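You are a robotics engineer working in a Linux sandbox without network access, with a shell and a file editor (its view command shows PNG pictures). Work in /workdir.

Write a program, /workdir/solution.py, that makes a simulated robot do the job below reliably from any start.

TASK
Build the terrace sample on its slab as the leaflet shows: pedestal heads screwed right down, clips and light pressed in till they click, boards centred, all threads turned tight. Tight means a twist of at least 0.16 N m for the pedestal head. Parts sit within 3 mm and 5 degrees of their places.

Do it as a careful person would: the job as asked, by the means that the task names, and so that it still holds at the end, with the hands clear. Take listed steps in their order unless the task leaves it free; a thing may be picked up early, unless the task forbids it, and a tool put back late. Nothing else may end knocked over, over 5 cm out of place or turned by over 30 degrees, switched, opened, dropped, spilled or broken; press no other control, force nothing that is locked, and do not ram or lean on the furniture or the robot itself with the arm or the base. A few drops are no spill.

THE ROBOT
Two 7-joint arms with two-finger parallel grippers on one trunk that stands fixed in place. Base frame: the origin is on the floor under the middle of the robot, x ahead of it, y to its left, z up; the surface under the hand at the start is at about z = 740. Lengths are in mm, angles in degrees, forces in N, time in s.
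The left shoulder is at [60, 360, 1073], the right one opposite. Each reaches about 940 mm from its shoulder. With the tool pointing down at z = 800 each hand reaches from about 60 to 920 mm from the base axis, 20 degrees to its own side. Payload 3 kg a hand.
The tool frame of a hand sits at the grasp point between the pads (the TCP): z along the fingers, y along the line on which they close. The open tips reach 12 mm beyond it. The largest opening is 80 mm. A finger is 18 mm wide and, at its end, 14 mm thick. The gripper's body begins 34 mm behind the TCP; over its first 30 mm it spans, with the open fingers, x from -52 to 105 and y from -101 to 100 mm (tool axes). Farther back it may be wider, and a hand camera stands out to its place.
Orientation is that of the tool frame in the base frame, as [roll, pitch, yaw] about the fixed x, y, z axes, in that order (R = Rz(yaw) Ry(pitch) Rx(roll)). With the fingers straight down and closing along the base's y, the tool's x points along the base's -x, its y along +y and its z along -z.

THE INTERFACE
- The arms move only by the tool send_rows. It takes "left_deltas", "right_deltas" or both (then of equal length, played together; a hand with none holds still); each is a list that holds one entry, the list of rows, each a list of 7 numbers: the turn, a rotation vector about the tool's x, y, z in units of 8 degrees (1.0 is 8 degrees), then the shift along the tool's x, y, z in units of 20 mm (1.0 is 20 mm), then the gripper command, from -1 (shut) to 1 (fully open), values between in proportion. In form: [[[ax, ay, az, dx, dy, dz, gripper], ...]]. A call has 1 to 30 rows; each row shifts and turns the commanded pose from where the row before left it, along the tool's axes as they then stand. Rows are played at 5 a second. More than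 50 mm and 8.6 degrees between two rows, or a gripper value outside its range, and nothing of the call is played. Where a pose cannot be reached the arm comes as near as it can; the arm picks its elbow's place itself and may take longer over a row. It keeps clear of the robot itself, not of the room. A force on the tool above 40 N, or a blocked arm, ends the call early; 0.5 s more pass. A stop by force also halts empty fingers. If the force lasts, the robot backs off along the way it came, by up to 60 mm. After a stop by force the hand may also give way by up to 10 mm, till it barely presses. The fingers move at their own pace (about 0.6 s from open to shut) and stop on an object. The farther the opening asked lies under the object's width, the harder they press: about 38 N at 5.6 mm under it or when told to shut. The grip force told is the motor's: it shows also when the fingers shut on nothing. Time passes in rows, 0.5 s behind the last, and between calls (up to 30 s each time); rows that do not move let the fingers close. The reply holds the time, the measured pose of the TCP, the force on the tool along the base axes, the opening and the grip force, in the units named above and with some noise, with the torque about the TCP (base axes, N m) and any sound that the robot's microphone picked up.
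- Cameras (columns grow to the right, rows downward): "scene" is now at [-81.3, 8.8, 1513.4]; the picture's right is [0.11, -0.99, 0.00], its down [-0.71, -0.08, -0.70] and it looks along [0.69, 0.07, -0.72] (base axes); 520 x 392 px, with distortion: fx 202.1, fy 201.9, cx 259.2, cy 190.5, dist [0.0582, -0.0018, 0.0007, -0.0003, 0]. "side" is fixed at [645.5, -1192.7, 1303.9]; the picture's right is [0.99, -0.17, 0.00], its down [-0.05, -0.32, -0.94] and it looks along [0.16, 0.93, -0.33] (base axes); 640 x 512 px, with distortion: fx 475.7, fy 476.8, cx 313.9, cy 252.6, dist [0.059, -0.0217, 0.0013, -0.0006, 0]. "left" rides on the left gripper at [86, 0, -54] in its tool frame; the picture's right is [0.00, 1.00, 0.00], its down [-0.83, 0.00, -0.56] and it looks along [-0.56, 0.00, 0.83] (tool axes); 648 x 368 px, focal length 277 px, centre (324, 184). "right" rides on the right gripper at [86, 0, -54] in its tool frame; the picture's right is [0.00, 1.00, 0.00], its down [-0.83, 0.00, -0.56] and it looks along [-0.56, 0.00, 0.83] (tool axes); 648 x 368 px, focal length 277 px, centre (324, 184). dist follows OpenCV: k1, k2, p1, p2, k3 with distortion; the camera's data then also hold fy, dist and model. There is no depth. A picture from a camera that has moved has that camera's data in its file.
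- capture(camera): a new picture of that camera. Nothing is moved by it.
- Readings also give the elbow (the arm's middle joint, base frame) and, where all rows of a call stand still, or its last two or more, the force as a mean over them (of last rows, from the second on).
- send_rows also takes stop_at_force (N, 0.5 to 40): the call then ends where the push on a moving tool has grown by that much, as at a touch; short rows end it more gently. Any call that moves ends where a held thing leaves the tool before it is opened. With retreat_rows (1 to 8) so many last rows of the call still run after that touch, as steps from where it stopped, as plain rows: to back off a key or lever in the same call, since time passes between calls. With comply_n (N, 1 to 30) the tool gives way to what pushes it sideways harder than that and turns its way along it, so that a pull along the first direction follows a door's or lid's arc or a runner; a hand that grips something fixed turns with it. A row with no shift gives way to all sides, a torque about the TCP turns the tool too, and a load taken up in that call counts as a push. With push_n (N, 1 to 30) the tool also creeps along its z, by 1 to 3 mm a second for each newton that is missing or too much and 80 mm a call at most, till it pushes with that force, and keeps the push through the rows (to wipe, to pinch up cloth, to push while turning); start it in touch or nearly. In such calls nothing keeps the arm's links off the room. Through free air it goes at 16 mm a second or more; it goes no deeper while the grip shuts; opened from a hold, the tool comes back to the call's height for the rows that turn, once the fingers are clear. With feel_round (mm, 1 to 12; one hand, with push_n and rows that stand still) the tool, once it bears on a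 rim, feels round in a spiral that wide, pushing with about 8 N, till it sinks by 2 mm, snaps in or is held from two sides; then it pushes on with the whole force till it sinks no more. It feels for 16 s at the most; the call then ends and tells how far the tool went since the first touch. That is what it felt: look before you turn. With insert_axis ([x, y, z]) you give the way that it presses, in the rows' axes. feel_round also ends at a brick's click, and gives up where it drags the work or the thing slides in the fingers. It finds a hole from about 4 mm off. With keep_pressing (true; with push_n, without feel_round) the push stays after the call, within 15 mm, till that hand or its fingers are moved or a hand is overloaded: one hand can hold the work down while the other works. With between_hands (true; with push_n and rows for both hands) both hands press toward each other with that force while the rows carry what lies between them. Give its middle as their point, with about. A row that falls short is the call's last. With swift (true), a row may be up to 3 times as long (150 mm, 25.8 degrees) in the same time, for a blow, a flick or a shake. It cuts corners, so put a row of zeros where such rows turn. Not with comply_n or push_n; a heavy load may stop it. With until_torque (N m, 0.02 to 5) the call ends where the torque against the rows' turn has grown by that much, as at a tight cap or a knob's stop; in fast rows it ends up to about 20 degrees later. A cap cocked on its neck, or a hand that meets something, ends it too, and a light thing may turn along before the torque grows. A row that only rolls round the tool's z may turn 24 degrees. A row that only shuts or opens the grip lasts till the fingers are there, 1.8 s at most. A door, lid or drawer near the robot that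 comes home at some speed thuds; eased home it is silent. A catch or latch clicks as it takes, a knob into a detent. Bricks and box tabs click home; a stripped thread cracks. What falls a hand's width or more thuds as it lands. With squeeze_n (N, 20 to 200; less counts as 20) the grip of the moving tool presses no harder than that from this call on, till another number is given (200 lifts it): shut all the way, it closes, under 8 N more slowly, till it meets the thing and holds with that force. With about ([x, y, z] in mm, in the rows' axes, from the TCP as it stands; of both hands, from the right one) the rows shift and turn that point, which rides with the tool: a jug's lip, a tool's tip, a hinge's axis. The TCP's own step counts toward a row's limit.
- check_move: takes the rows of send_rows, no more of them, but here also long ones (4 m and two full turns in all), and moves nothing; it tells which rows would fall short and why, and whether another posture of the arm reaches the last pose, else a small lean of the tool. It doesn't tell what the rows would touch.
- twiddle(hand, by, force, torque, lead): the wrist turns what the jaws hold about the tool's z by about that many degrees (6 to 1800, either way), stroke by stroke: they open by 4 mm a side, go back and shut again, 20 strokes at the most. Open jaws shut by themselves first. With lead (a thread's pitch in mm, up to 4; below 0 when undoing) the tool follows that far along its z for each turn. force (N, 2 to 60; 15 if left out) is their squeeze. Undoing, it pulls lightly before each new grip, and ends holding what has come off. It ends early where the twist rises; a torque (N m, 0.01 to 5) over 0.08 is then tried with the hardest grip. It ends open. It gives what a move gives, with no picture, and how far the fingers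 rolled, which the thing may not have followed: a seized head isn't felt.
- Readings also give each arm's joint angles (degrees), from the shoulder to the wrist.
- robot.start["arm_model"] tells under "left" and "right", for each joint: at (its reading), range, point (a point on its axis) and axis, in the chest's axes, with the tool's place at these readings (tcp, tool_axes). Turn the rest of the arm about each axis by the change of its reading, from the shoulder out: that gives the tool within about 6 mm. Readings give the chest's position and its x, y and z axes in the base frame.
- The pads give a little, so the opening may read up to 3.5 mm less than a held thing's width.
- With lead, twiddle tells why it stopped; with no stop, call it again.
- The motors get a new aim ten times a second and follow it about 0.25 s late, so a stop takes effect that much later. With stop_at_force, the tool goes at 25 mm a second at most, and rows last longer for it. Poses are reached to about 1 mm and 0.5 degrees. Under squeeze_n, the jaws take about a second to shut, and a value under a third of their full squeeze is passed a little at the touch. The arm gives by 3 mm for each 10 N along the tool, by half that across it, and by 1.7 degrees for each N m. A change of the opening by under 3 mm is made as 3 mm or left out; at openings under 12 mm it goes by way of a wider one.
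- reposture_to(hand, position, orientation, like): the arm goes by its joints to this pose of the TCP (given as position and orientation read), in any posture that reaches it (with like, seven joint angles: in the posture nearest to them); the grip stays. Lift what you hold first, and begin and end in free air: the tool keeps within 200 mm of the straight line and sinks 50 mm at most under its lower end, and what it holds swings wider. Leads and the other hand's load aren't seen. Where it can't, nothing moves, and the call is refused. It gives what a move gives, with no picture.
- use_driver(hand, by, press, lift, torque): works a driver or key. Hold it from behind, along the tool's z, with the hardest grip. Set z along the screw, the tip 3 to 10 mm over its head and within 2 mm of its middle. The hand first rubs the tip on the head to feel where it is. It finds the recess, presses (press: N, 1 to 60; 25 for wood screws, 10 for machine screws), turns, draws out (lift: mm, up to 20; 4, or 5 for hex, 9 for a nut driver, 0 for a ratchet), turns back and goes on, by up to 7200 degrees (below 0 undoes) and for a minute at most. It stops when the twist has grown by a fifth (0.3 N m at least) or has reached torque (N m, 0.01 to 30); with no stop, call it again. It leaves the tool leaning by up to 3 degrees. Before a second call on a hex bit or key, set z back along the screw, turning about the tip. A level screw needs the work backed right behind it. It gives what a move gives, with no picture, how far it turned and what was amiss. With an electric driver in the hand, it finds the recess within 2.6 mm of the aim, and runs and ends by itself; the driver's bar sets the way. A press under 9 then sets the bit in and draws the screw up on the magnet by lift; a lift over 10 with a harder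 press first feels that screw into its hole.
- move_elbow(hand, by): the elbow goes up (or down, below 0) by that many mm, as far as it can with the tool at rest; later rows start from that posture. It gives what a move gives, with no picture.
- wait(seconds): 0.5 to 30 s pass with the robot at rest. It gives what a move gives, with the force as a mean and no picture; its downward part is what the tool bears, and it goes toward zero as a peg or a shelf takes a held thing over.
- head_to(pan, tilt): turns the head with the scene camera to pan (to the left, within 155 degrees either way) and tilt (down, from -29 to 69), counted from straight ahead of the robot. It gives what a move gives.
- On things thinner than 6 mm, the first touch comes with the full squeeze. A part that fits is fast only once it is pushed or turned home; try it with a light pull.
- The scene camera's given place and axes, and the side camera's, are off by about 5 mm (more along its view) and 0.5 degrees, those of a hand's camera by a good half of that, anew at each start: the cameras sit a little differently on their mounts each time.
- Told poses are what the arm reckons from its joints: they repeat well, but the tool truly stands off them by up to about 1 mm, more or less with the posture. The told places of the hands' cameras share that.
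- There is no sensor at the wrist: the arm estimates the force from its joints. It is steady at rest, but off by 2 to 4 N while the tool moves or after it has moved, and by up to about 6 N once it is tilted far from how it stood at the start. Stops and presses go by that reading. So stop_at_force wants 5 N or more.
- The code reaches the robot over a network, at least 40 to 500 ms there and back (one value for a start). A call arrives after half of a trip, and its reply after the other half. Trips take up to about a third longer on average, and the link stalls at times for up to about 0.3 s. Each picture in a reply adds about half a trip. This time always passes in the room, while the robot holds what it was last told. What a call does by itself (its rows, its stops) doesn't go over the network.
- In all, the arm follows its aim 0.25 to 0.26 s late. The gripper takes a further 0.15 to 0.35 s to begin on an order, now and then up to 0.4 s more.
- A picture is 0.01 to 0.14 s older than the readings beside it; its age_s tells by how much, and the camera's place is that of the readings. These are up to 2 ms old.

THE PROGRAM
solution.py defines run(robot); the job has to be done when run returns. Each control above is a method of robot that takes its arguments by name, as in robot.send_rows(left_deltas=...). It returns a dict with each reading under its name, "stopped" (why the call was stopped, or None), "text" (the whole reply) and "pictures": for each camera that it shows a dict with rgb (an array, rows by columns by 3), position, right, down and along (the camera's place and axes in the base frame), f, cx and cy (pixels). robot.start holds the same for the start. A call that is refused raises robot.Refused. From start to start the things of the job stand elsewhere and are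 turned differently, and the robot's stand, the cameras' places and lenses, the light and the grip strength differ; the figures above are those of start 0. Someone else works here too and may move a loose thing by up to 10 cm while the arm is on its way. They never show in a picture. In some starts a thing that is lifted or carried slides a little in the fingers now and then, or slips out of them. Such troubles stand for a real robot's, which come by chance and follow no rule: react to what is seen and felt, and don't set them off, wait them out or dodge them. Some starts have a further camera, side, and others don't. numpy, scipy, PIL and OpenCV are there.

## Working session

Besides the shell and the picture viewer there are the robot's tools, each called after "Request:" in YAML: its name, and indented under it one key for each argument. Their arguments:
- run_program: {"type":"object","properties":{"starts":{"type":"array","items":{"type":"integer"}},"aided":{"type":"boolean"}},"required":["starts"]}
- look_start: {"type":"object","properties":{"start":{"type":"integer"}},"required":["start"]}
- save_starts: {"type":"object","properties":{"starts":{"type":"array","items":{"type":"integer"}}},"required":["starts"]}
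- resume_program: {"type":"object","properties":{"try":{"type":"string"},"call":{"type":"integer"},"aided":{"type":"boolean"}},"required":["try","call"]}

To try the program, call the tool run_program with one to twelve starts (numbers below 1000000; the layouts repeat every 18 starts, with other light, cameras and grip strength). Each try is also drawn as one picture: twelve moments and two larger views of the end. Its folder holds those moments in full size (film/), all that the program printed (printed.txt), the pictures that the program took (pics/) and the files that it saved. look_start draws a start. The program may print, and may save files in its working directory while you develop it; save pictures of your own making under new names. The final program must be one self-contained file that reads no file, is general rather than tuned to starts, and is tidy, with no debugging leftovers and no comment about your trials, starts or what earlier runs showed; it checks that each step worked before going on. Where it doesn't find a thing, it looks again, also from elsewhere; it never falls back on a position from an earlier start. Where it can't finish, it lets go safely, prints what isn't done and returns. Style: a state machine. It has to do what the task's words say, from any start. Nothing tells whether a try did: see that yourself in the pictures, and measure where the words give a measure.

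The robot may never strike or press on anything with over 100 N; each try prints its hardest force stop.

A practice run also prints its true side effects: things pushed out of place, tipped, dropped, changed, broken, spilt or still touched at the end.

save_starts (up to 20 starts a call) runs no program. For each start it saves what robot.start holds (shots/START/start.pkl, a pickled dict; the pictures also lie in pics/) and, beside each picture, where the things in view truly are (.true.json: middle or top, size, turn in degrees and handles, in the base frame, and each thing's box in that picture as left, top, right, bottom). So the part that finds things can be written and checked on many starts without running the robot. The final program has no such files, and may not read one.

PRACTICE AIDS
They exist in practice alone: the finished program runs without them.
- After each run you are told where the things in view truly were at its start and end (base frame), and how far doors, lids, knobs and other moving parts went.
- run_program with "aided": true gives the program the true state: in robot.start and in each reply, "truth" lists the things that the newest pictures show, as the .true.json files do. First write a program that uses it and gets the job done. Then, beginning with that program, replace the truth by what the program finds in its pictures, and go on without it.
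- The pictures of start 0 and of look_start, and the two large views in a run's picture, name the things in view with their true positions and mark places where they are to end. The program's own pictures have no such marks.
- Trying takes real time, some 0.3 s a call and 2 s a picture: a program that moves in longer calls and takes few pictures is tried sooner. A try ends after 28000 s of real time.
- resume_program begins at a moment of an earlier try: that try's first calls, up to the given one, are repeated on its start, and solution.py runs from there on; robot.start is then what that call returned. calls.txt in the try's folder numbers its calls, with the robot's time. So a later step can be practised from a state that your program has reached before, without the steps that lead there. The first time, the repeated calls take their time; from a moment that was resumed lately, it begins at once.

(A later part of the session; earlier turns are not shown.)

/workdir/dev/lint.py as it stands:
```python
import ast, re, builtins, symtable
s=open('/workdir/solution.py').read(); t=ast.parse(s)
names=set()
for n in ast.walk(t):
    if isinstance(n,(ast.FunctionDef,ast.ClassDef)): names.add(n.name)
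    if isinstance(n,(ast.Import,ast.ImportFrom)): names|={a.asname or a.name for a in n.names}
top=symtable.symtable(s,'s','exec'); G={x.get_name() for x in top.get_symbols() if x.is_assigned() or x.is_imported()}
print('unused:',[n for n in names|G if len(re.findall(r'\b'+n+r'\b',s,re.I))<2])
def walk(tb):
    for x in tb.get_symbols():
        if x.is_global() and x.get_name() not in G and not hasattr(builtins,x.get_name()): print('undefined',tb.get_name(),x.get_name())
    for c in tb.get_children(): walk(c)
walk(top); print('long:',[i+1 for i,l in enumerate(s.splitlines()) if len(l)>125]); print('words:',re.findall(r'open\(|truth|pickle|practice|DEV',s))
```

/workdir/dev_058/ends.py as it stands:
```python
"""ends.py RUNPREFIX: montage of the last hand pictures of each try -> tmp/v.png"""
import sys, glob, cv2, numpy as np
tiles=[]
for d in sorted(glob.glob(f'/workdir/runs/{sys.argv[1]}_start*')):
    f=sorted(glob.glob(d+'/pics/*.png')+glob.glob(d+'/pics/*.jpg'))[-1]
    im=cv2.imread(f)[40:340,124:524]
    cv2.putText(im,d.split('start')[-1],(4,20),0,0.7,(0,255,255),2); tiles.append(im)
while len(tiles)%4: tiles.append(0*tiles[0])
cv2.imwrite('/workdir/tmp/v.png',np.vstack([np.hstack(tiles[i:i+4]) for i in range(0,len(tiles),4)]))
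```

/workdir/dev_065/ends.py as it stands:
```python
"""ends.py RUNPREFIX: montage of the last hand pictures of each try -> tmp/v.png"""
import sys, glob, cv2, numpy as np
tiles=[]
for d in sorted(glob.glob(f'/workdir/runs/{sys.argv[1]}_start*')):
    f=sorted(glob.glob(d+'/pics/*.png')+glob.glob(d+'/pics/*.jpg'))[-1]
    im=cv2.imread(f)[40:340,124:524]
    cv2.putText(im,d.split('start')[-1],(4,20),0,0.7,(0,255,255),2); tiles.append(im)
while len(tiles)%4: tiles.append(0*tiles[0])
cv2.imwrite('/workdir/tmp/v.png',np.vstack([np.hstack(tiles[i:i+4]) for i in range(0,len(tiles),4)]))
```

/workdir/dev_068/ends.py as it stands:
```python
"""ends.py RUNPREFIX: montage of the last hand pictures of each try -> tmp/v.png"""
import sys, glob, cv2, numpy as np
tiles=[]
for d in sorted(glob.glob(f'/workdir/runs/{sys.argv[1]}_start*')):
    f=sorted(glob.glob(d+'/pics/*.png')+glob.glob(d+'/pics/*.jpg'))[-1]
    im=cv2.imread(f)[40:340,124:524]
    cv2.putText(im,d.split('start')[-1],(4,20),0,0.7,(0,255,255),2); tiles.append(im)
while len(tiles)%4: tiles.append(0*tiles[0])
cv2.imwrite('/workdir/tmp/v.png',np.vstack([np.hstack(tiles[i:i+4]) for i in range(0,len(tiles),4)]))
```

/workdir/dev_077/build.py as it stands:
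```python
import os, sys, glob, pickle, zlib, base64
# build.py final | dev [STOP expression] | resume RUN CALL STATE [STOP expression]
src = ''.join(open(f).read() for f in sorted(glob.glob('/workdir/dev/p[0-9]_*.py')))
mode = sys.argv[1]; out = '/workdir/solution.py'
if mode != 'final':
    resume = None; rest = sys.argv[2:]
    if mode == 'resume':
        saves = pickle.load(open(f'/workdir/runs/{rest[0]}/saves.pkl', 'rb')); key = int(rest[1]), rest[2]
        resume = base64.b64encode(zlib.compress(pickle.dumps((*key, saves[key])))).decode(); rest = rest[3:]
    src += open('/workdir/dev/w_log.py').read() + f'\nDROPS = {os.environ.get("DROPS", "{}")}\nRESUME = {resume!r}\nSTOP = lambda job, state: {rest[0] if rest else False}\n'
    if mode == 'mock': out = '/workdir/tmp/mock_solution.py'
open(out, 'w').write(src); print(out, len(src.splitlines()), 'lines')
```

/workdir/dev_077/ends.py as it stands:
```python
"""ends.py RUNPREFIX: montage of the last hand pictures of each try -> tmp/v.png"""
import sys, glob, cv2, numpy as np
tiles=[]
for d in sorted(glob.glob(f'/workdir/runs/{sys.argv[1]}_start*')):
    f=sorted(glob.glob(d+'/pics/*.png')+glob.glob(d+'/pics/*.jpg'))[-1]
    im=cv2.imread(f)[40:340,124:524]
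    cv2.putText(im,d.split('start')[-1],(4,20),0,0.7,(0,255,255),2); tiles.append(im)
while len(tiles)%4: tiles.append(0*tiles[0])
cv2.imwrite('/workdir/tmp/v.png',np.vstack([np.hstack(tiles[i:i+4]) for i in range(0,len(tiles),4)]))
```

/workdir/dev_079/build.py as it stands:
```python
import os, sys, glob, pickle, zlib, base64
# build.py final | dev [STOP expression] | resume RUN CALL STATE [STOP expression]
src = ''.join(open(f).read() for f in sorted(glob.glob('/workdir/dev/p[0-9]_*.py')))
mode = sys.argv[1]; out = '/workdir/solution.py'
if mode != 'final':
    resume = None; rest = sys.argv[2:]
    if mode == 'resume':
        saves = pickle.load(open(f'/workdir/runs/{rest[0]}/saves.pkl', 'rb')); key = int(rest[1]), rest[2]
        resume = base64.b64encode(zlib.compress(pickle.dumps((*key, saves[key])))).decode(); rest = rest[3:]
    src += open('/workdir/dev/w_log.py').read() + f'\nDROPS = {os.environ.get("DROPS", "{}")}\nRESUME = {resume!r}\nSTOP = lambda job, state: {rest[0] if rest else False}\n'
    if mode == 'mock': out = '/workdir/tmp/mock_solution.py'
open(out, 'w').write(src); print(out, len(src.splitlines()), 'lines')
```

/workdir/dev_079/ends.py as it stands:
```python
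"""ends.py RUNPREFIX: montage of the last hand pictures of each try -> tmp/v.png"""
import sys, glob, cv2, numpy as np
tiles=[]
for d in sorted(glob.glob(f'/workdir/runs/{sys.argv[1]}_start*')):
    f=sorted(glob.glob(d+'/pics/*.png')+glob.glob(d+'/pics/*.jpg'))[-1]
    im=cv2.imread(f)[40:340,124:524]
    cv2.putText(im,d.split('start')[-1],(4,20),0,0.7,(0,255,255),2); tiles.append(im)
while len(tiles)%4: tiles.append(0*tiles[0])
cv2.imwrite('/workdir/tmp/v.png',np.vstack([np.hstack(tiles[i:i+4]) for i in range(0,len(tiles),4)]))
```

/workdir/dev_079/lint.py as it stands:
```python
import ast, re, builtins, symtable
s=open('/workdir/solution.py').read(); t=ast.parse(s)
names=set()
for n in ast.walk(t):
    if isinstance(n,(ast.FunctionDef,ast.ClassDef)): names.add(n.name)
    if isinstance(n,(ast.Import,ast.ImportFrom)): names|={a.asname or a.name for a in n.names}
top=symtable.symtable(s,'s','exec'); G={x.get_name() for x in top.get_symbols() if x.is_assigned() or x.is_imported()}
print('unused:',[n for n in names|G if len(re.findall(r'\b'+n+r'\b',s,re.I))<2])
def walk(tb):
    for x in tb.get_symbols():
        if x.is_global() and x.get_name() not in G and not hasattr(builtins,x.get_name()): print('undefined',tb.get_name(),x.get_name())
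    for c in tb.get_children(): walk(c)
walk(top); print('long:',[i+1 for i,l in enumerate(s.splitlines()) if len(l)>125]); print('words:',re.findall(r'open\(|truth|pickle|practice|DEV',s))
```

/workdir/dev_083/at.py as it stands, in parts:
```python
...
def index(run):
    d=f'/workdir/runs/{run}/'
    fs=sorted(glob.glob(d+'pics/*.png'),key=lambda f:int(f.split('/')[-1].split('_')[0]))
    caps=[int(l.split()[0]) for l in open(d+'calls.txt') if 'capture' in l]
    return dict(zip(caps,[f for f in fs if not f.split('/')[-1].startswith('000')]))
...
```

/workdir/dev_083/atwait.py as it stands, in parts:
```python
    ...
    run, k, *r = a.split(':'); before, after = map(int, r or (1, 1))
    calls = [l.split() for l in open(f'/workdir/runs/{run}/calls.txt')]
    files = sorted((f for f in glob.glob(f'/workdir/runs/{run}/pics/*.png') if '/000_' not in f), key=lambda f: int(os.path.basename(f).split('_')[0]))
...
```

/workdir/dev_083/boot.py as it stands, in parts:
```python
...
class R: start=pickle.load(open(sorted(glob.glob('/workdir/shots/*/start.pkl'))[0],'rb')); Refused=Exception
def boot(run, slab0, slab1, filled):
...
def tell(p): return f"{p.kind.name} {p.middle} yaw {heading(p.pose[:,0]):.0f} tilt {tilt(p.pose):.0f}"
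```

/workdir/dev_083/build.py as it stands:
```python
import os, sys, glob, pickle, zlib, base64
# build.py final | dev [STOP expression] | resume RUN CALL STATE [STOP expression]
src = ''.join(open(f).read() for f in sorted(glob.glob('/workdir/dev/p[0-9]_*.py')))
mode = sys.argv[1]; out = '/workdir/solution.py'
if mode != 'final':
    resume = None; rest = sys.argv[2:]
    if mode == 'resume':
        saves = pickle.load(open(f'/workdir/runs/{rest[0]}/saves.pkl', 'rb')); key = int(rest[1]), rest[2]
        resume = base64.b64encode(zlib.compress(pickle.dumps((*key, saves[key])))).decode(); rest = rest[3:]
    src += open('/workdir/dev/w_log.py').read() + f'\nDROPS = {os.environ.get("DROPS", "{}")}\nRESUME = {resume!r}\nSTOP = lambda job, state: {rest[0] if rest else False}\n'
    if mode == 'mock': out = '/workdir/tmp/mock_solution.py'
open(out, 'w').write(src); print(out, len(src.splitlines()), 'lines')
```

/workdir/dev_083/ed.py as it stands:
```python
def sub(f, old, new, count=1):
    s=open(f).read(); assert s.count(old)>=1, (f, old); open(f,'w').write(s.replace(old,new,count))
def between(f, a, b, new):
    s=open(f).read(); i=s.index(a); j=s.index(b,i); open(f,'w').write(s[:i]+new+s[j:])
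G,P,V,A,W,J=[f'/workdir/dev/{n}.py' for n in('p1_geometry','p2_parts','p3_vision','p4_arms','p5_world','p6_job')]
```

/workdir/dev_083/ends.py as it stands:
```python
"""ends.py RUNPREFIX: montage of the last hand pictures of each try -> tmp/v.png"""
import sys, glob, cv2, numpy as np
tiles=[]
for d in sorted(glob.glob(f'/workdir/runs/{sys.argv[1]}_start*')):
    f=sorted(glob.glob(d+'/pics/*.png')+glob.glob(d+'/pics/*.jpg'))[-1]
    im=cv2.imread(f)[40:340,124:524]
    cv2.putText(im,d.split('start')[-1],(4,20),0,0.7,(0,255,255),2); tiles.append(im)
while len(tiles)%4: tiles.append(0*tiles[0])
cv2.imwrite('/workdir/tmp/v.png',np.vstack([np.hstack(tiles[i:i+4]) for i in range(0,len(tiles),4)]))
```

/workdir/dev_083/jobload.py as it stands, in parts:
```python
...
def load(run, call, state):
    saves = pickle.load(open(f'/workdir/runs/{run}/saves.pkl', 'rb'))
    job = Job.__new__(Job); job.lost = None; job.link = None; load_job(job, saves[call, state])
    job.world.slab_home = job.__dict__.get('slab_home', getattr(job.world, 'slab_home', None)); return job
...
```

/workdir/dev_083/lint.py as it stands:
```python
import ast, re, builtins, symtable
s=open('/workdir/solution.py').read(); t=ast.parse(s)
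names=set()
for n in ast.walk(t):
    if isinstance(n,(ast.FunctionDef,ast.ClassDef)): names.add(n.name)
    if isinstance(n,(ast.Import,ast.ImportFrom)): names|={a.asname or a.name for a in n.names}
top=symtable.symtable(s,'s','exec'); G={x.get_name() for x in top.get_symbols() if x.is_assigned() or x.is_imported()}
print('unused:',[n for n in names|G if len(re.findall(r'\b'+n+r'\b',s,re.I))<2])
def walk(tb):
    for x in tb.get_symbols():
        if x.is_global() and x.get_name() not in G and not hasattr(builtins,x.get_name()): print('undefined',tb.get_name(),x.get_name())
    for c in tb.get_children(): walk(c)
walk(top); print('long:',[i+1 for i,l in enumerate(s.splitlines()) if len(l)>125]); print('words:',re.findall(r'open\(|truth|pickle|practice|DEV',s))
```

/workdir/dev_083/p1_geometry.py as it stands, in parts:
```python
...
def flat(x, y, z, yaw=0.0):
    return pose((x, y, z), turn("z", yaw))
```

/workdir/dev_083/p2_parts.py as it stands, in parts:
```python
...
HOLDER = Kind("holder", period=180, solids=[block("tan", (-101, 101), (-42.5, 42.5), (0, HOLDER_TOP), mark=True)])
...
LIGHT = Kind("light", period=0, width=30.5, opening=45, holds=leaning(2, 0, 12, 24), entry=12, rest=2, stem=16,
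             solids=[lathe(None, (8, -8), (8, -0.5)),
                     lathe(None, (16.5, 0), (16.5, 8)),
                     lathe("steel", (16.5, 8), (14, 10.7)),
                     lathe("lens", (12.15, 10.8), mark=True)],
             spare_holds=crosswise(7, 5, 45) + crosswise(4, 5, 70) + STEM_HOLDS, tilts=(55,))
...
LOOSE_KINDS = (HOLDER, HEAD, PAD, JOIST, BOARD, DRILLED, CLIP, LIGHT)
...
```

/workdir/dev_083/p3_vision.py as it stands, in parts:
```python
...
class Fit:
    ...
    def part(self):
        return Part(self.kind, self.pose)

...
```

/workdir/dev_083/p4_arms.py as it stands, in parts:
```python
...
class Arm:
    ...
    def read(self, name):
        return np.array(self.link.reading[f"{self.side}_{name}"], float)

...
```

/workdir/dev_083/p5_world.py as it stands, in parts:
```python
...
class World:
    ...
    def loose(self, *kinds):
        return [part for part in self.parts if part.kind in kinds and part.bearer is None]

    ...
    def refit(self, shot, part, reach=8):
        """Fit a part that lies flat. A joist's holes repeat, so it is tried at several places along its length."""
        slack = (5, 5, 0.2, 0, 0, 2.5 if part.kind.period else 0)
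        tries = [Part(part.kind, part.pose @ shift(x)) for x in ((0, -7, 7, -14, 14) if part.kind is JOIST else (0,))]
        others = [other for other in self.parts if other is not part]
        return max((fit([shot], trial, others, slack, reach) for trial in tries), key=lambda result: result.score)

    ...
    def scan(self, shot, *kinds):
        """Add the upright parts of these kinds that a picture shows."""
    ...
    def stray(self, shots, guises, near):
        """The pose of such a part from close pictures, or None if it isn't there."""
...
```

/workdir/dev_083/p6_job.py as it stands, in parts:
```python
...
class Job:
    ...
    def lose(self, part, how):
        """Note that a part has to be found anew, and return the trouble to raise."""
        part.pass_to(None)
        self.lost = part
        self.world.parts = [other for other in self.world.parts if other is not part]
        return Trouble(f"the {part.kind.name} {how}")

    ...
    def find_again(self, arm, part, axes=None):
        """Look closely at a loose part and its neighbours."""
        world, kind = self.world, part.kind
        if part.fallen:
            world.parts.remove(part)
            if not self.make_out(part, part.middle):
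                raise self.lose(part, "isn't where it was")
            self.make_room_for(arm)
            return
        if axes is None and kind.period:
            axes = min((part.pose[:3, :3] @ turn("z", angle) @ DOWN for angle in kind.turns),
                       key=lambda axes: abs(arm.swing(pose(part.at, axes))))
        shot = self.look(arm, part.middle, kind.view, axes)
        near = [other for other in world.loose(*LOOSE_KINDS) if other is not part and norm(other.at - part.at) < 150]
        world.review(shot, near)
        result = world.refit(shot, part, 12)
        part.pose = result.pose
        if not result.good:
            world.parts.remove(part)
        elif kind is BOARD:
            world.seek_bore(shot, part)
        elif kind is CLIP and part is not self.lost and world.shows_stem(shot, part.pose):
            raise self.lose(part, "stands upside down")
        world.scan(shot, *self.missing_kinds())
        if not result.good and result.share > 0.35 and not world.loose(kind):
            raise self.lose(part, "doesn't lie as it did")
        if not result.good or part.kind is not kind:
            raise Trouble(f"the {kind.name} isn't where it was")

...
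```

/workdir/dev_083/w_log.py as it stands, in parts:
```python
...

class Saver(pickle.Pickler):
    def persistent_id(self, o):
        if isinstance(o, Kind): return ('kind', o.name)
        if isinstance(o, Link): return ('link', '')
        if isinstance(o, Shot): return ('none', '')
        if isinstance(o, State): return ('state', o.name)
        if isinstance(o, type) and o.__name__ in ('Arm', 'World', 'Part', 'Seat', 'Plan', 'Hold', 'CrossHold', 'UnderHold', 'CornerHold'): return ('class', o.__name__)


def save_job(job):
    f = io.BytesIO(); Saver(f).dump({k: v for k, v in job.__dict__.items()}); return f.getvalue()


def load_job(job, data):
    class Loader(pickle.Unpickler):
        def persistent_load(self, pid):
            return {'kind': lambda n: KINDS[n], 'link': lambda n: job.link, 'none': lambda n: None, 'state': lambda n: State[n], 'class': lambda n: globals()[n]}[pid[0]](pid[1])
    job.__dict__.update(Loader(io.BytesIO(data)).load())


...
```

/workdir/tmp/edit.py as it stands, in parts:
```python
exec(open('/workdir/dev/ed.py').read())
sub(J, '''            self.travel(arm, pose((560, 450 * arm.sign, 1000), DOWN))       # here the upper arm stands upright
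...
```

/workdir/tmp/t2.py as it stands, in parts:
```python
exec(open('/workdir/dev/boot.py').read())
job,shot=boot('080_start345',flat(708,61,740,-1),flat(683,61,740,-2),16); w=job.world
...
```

View /workdir/tmp/ends083.png

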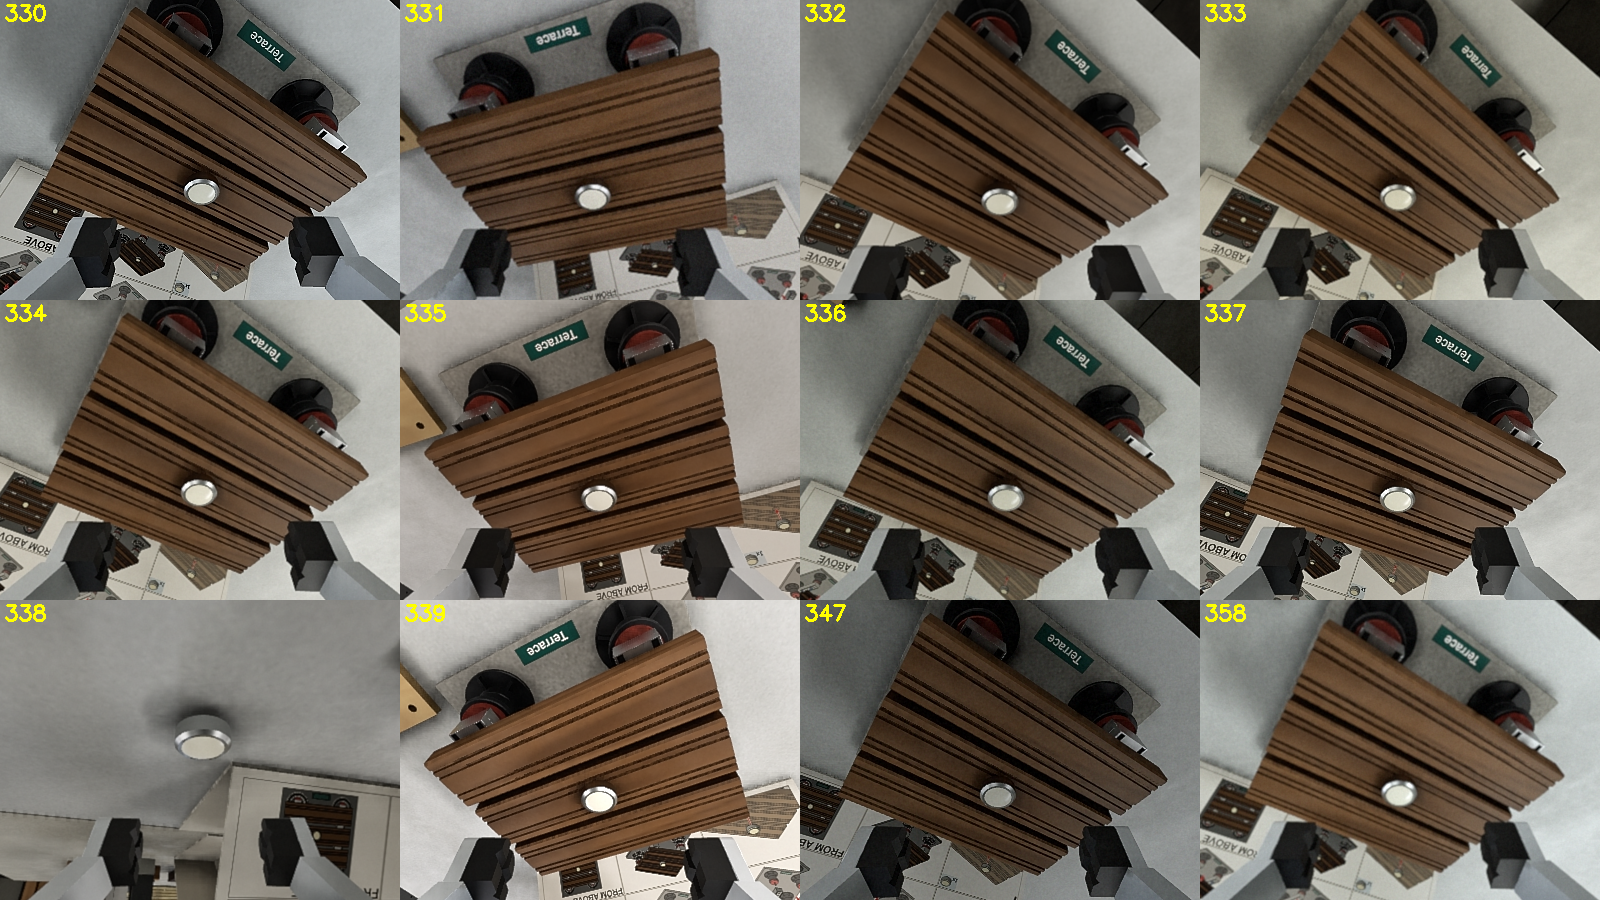

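View /workdir/tmp/v.png

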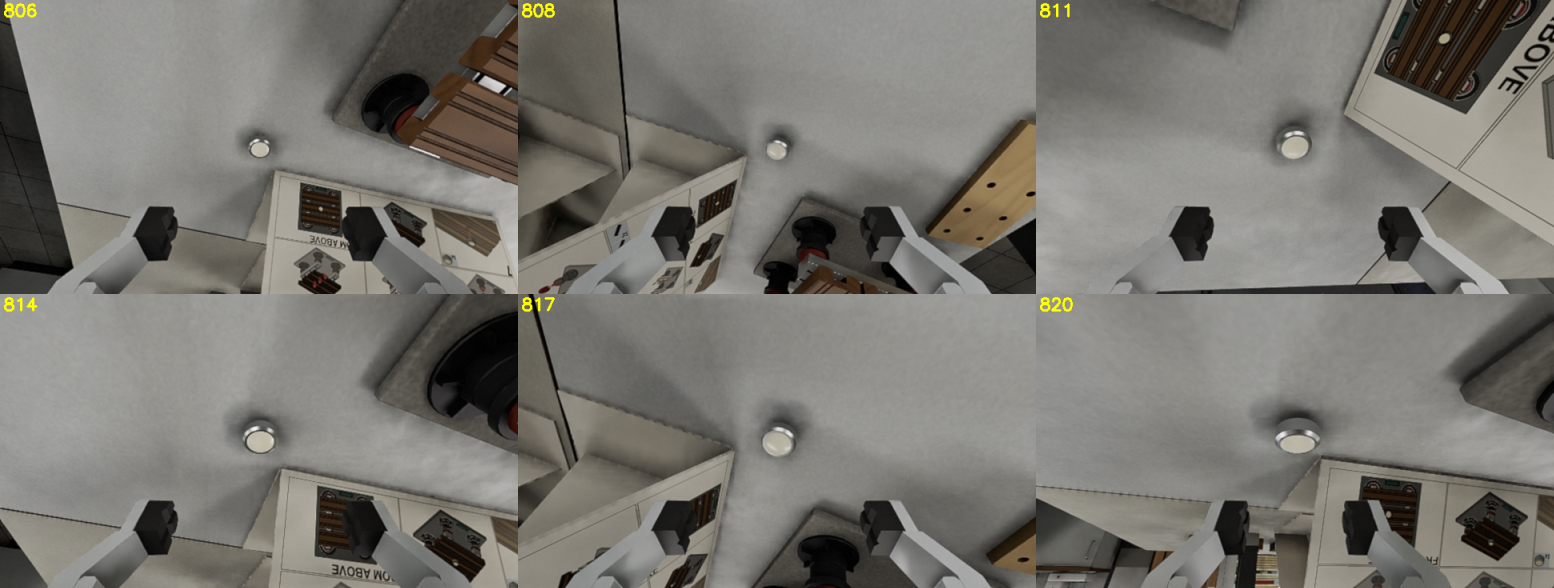

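```bash
cd /workdir && awk '$4=="wait"{printf "%s ",$1}' runs/083_start338/calls.txt; echo; cat > tmp/e.py <<'E'
exec(open('/workdir/dev/ed.py').read())
sub(J,'''        if part.fallen:
            world.parts.remove(part)
''','''        if part.fallen or kind is LIGHT and part is self.lost:      # its steel may have no wood to stand out against
            world.parts.remove(part)
''')
E
python3 tmp/e.py; cat > tmp/t3.py <<'E'
exec(open('/workdir/dev/boot.py').read())
run='083_start338'
job,shot=boot(run,flat(742,54,740,-2),flat(687,55,740,-2),19); w=job.world
m=index(run)
for c in sorted(m)[6:12]:
    if 'right' in m[c].split('/')[-1]: w.scan(shot(c),HOLDER,LIGHT)
print([tell(p) for p in w.loose(*LOOSE_KINDS)])
l=w.loose(LIGHT)[0]; job.vacated.append((LIGHT,l.pose)); job.lose(l,'')
l.pose=w.stray([shot(c) for c in (811,814,817)],LIGHT.guises,np.array([886,-161,750.])); print(tell(l),l.fallen)
r=w.refit(shot(820,45),l,12); print('single look',r.count,r.expected,r.lengthwise,r.good)
job.link.reading=R.start
src=open('/workdir/dev/w_log.py').read(); import io
exec(src[src.index('class Saver'):src.index('def load_job')])
waits=[int(x.split()[0]) for x in open(f'/workdir/runs/{run}/calls.txt') if 'wait' in x]
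n=waits[4]; print('resume at',n)
pickle.dump({(n,'RECOVER'):save_job(job)},open(f'/workdir/runs/{run}/saves.pkl','wb')); open('/workdir/tmp/n','w').write(str(n))
E
timeout 100 python3 tmp/t3.py && DROPS="{'reaim':1}" python3 dev/build.py resume 083_start338 $(cat tmp/n) RECOVER "state is State.SEARCH or job.visits[State.RECOVER, job.seat] > 3"
```

```text
529 533 589 624 640 661 681 701 721 741 761 781 801 
left [3, 5, 7] 0.98 [743.1  53.5 740. ]
right [10, 12, 14] 0.98 [741.9  54.1 740. ]
['holder [ 590.8 -212.7  745.9] yaw -80 tilt 0', 'light [ 602.8 -283.1  757.4] yaw 0 tilt 0']
light [ 884.3 -160.1  752.7] yaw -53 tilt 0 False
single look 27 68 0.4 False
resume at 640
/workdir/solution.py 2306 lines
```

Request:
resume_program:
  try: "083_start338"
  call: 640

```text
start 338: the program ran to its end; ended at 1423 s after 95 calls; force stops 1, the hardest at 40 N; side effects: none; picture: runs/084_start338/film.png
truly, at the start (base frame, mm): pedestal slab middle [742.0, 54.0, 766.0], turned -92.0 degrees; joist pad middle [696.0, -280.0, 744.0], turned -87.0 degrees; joist pad middle [645.0, -391.0, 744.0], turned -86.0 degrees; joist pad middle [784.0, -299.0, 744.0], turned -87.0 degrees; joist pad middle [815.0, -406.0, 744.0], turned -98.0 degrees; aluminium joist middle [837.0, 334.0, 752.0], turned -1.0 degrees; aluminium joist middle [887.0, -251.0, 752.0], turned -11.0 degrees; reeded teak board middle [578.0, 396.0, 750.0], turned -90.0 degrees; drilled teak board middle [765.0, 371.0, 750.0], turned -92.0 degrees; reeded teak board middle [653.0, 341.0, 750.0], turned -90.0 degrees; pedestal head middle [706.0, -138.0, 766.0], turned -76.0 degrees; pedestal head middle [693.0, -213.0, 766.0], turned -94.0 degrees; pedestal head middle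 [790.0, -131.0, 766.0], turned -99.0 degrees; pedestal head middle [776.0, -220.0, 766.0], turned -81.0 degrees; board clip middle [554.0, -138.0, 754.0], turned -80.0 degrees; board clip middle [562.0, -186.0, 754.0], turned -80.0 degrees
truly, at the end (base frame, mm): pedestal slab middle [723.0, 53.0, 766.0], turned -92.0 degrees; joist pad middle [814.0, 129.0, 807.0], turned -44.0 degrees; joist pad middle [638.0, 136.0, 807.0], turned -47.0 degrees; joist pad middle [631.0, -23.0, 807.0], turned -59.0 degrees; joist pad middle [807.0, -30.0, 807.0], turned -69.0 degrees; aluminium joist middle [726.0, 132.0, 823.0], turned 88.0 degrees; aluminium joist middle [719.0, -26.0, 823.0], turned -92.0 degrees; reeded teak board middle [788.0, 51.0, 846.0], turned -92.0 degrees; drilled teak board middle [722.0, 53.0, 846.0], turned -92.0 degrees; reeded teak board middle [656.0, 55.0, 846.0], turned -92.0 degrees; pedestal head middle [815.0, 129.0, 804.0], turned -47.0 degrees; pedestal head middle [639.0, 137.0, 804.0], turned -54.0 degrees; pedestal head middle [632.0, -23.0, 804.0], turned -68.0 degrees; pedestal head middle [808.0, -30.0, 804.0], turned -50.0 degrees; board clip middle [792.0, 129.0, 837.0], turned -53.0 degrees; board clip middle [653.0, -23.0, 837.0], turned -68.0 degrees
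13 log lines; last: [734] t1423 PARK>DONE cpu0.0
```

```bash
cd /workdir && cp solution_083.py solution.py; cut -c1-170 runs/084_start338/log.txt
```

```text
[640] t1217 RECOVER>FIND_FALLEN cpu0.0
[642] t1261 FIND_FALLEN>CHOOSE cpu10.8 light [ 884.2 -160.1  747.2] (no truth) | slab [685.8  53.4 739.4] (no truth)
[658] t1261 CHOOSE>SIGHT cpu0.1 seat19 right light [ 884.2 -160.1  747.2] Hold(height=2, roll=0, pitch=-24, cost=24, depth=5.0) turn 345 cost 25 
[658] t1287 SIGHT>GRASP cpu5.4 light [ 884.1 -160.1  747.5] (no truth)
[667] t1309 GRASP>CARRY cpu0.0 w30.3
[674] t1317 CARRY>LOWER cpu2.0 light [599.6  -4.5 969.3] (no truth) inhand [ 4.  -0.1 17.9] [ 0.3 25.   0.1] | slab [687.3  54.9 739.7] (no truth)
[678] t1323 LOWER>PRESS cpu0.0 off [0.2 0.9 0.2] F[ 3.3 -1.   2.1]
[681] t1328 PRESS>RELEASE cpu0.0 off [ 0.4  0.7 -1.1] F[ 2.6  0.1 -3.1]
[689] t1334 CHECK>CHOOSE cpu0.1 light [687.2  54.5 855.9] (no truth) | slab [687.1  54.4 739.4] (no truth)
[691] t1334 CHOOSE>RETURN_SLAB cpu0.0
[691] t1356 RETURN_SLAB>CENTRE cpu0.1 | slab [724.2  52.5 739.7] (no truth)
[699] t1420 CENTRE>PARK cpu0.7 | slab [723.   53.1 739.6] (no truth)
[734] t1423 PARK>DONE cpu0.0
```

View /workdir/runs/084_start338/film.png

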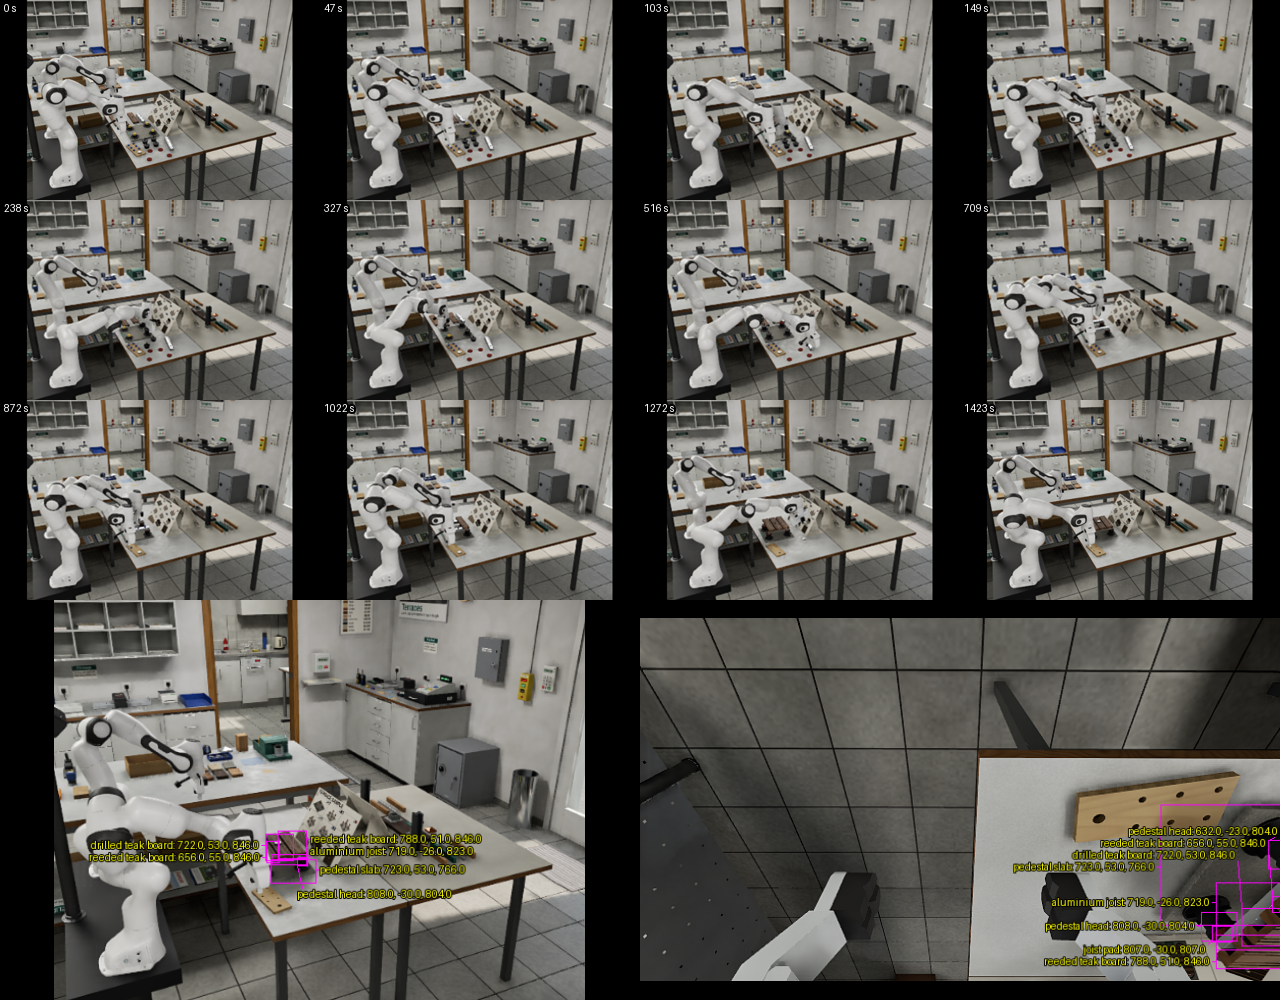

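```bash
cd /workdir && grep -c "snap\|click" runs/084_start338/log2.txt; python3 dev/build.py final && python3 dev/lint.py && python3 -c "import solution; print('imports', callable(solution.run))"; diff solution_083.py solution.py; grep -n "open(\|pickle\|truth" solution.py; cp solution.py solution_final.py
```

```text
1
/workdir/solution.py 2091 lines
unused: []
undefined top self
long: []
words: []
imports True
1587c1587
<         if part.fallen:
---
>         if part.fallen or kind is LIGHT and part is self.lost:      # its steel may have no wood to stand out against
```

```bash
cd /workdir && cmp solution.py solution_final.py && echo "final in place" && diff solution_083.py solution.py | grep -c '^>'; grep "snap\|click" runs/084_start338/log2.txt | cut -c1-230; python3 dev/ends.py 084
```

```text
final in place
1
  685 PRESS t1326.9 r n1 [685.6, 52.3, 872.8] [179.8, 25.7, -122.2] F[0.2, -0.2, 13.8] Tz0.23 w30.3 J[47, 43, -15, 94, 46, 27, -59] ['heard: snap']
```

View /workdir/tmp/v.png

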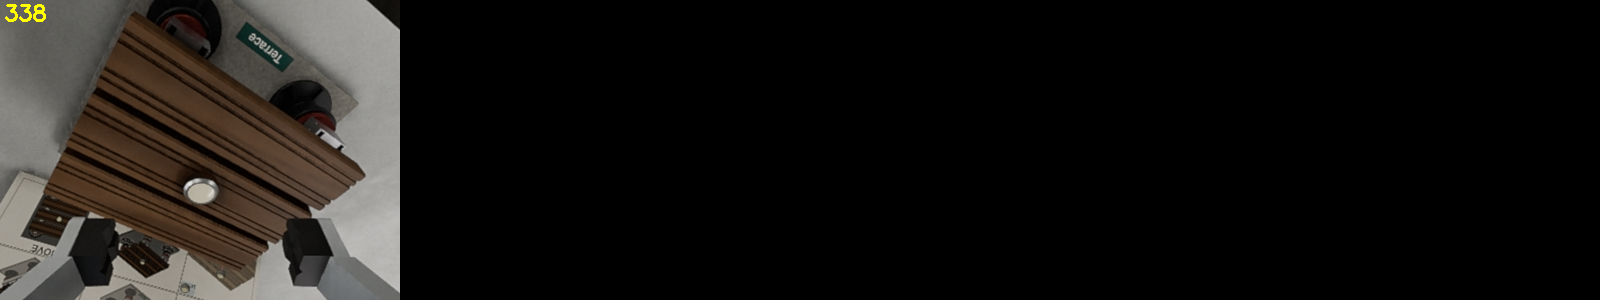

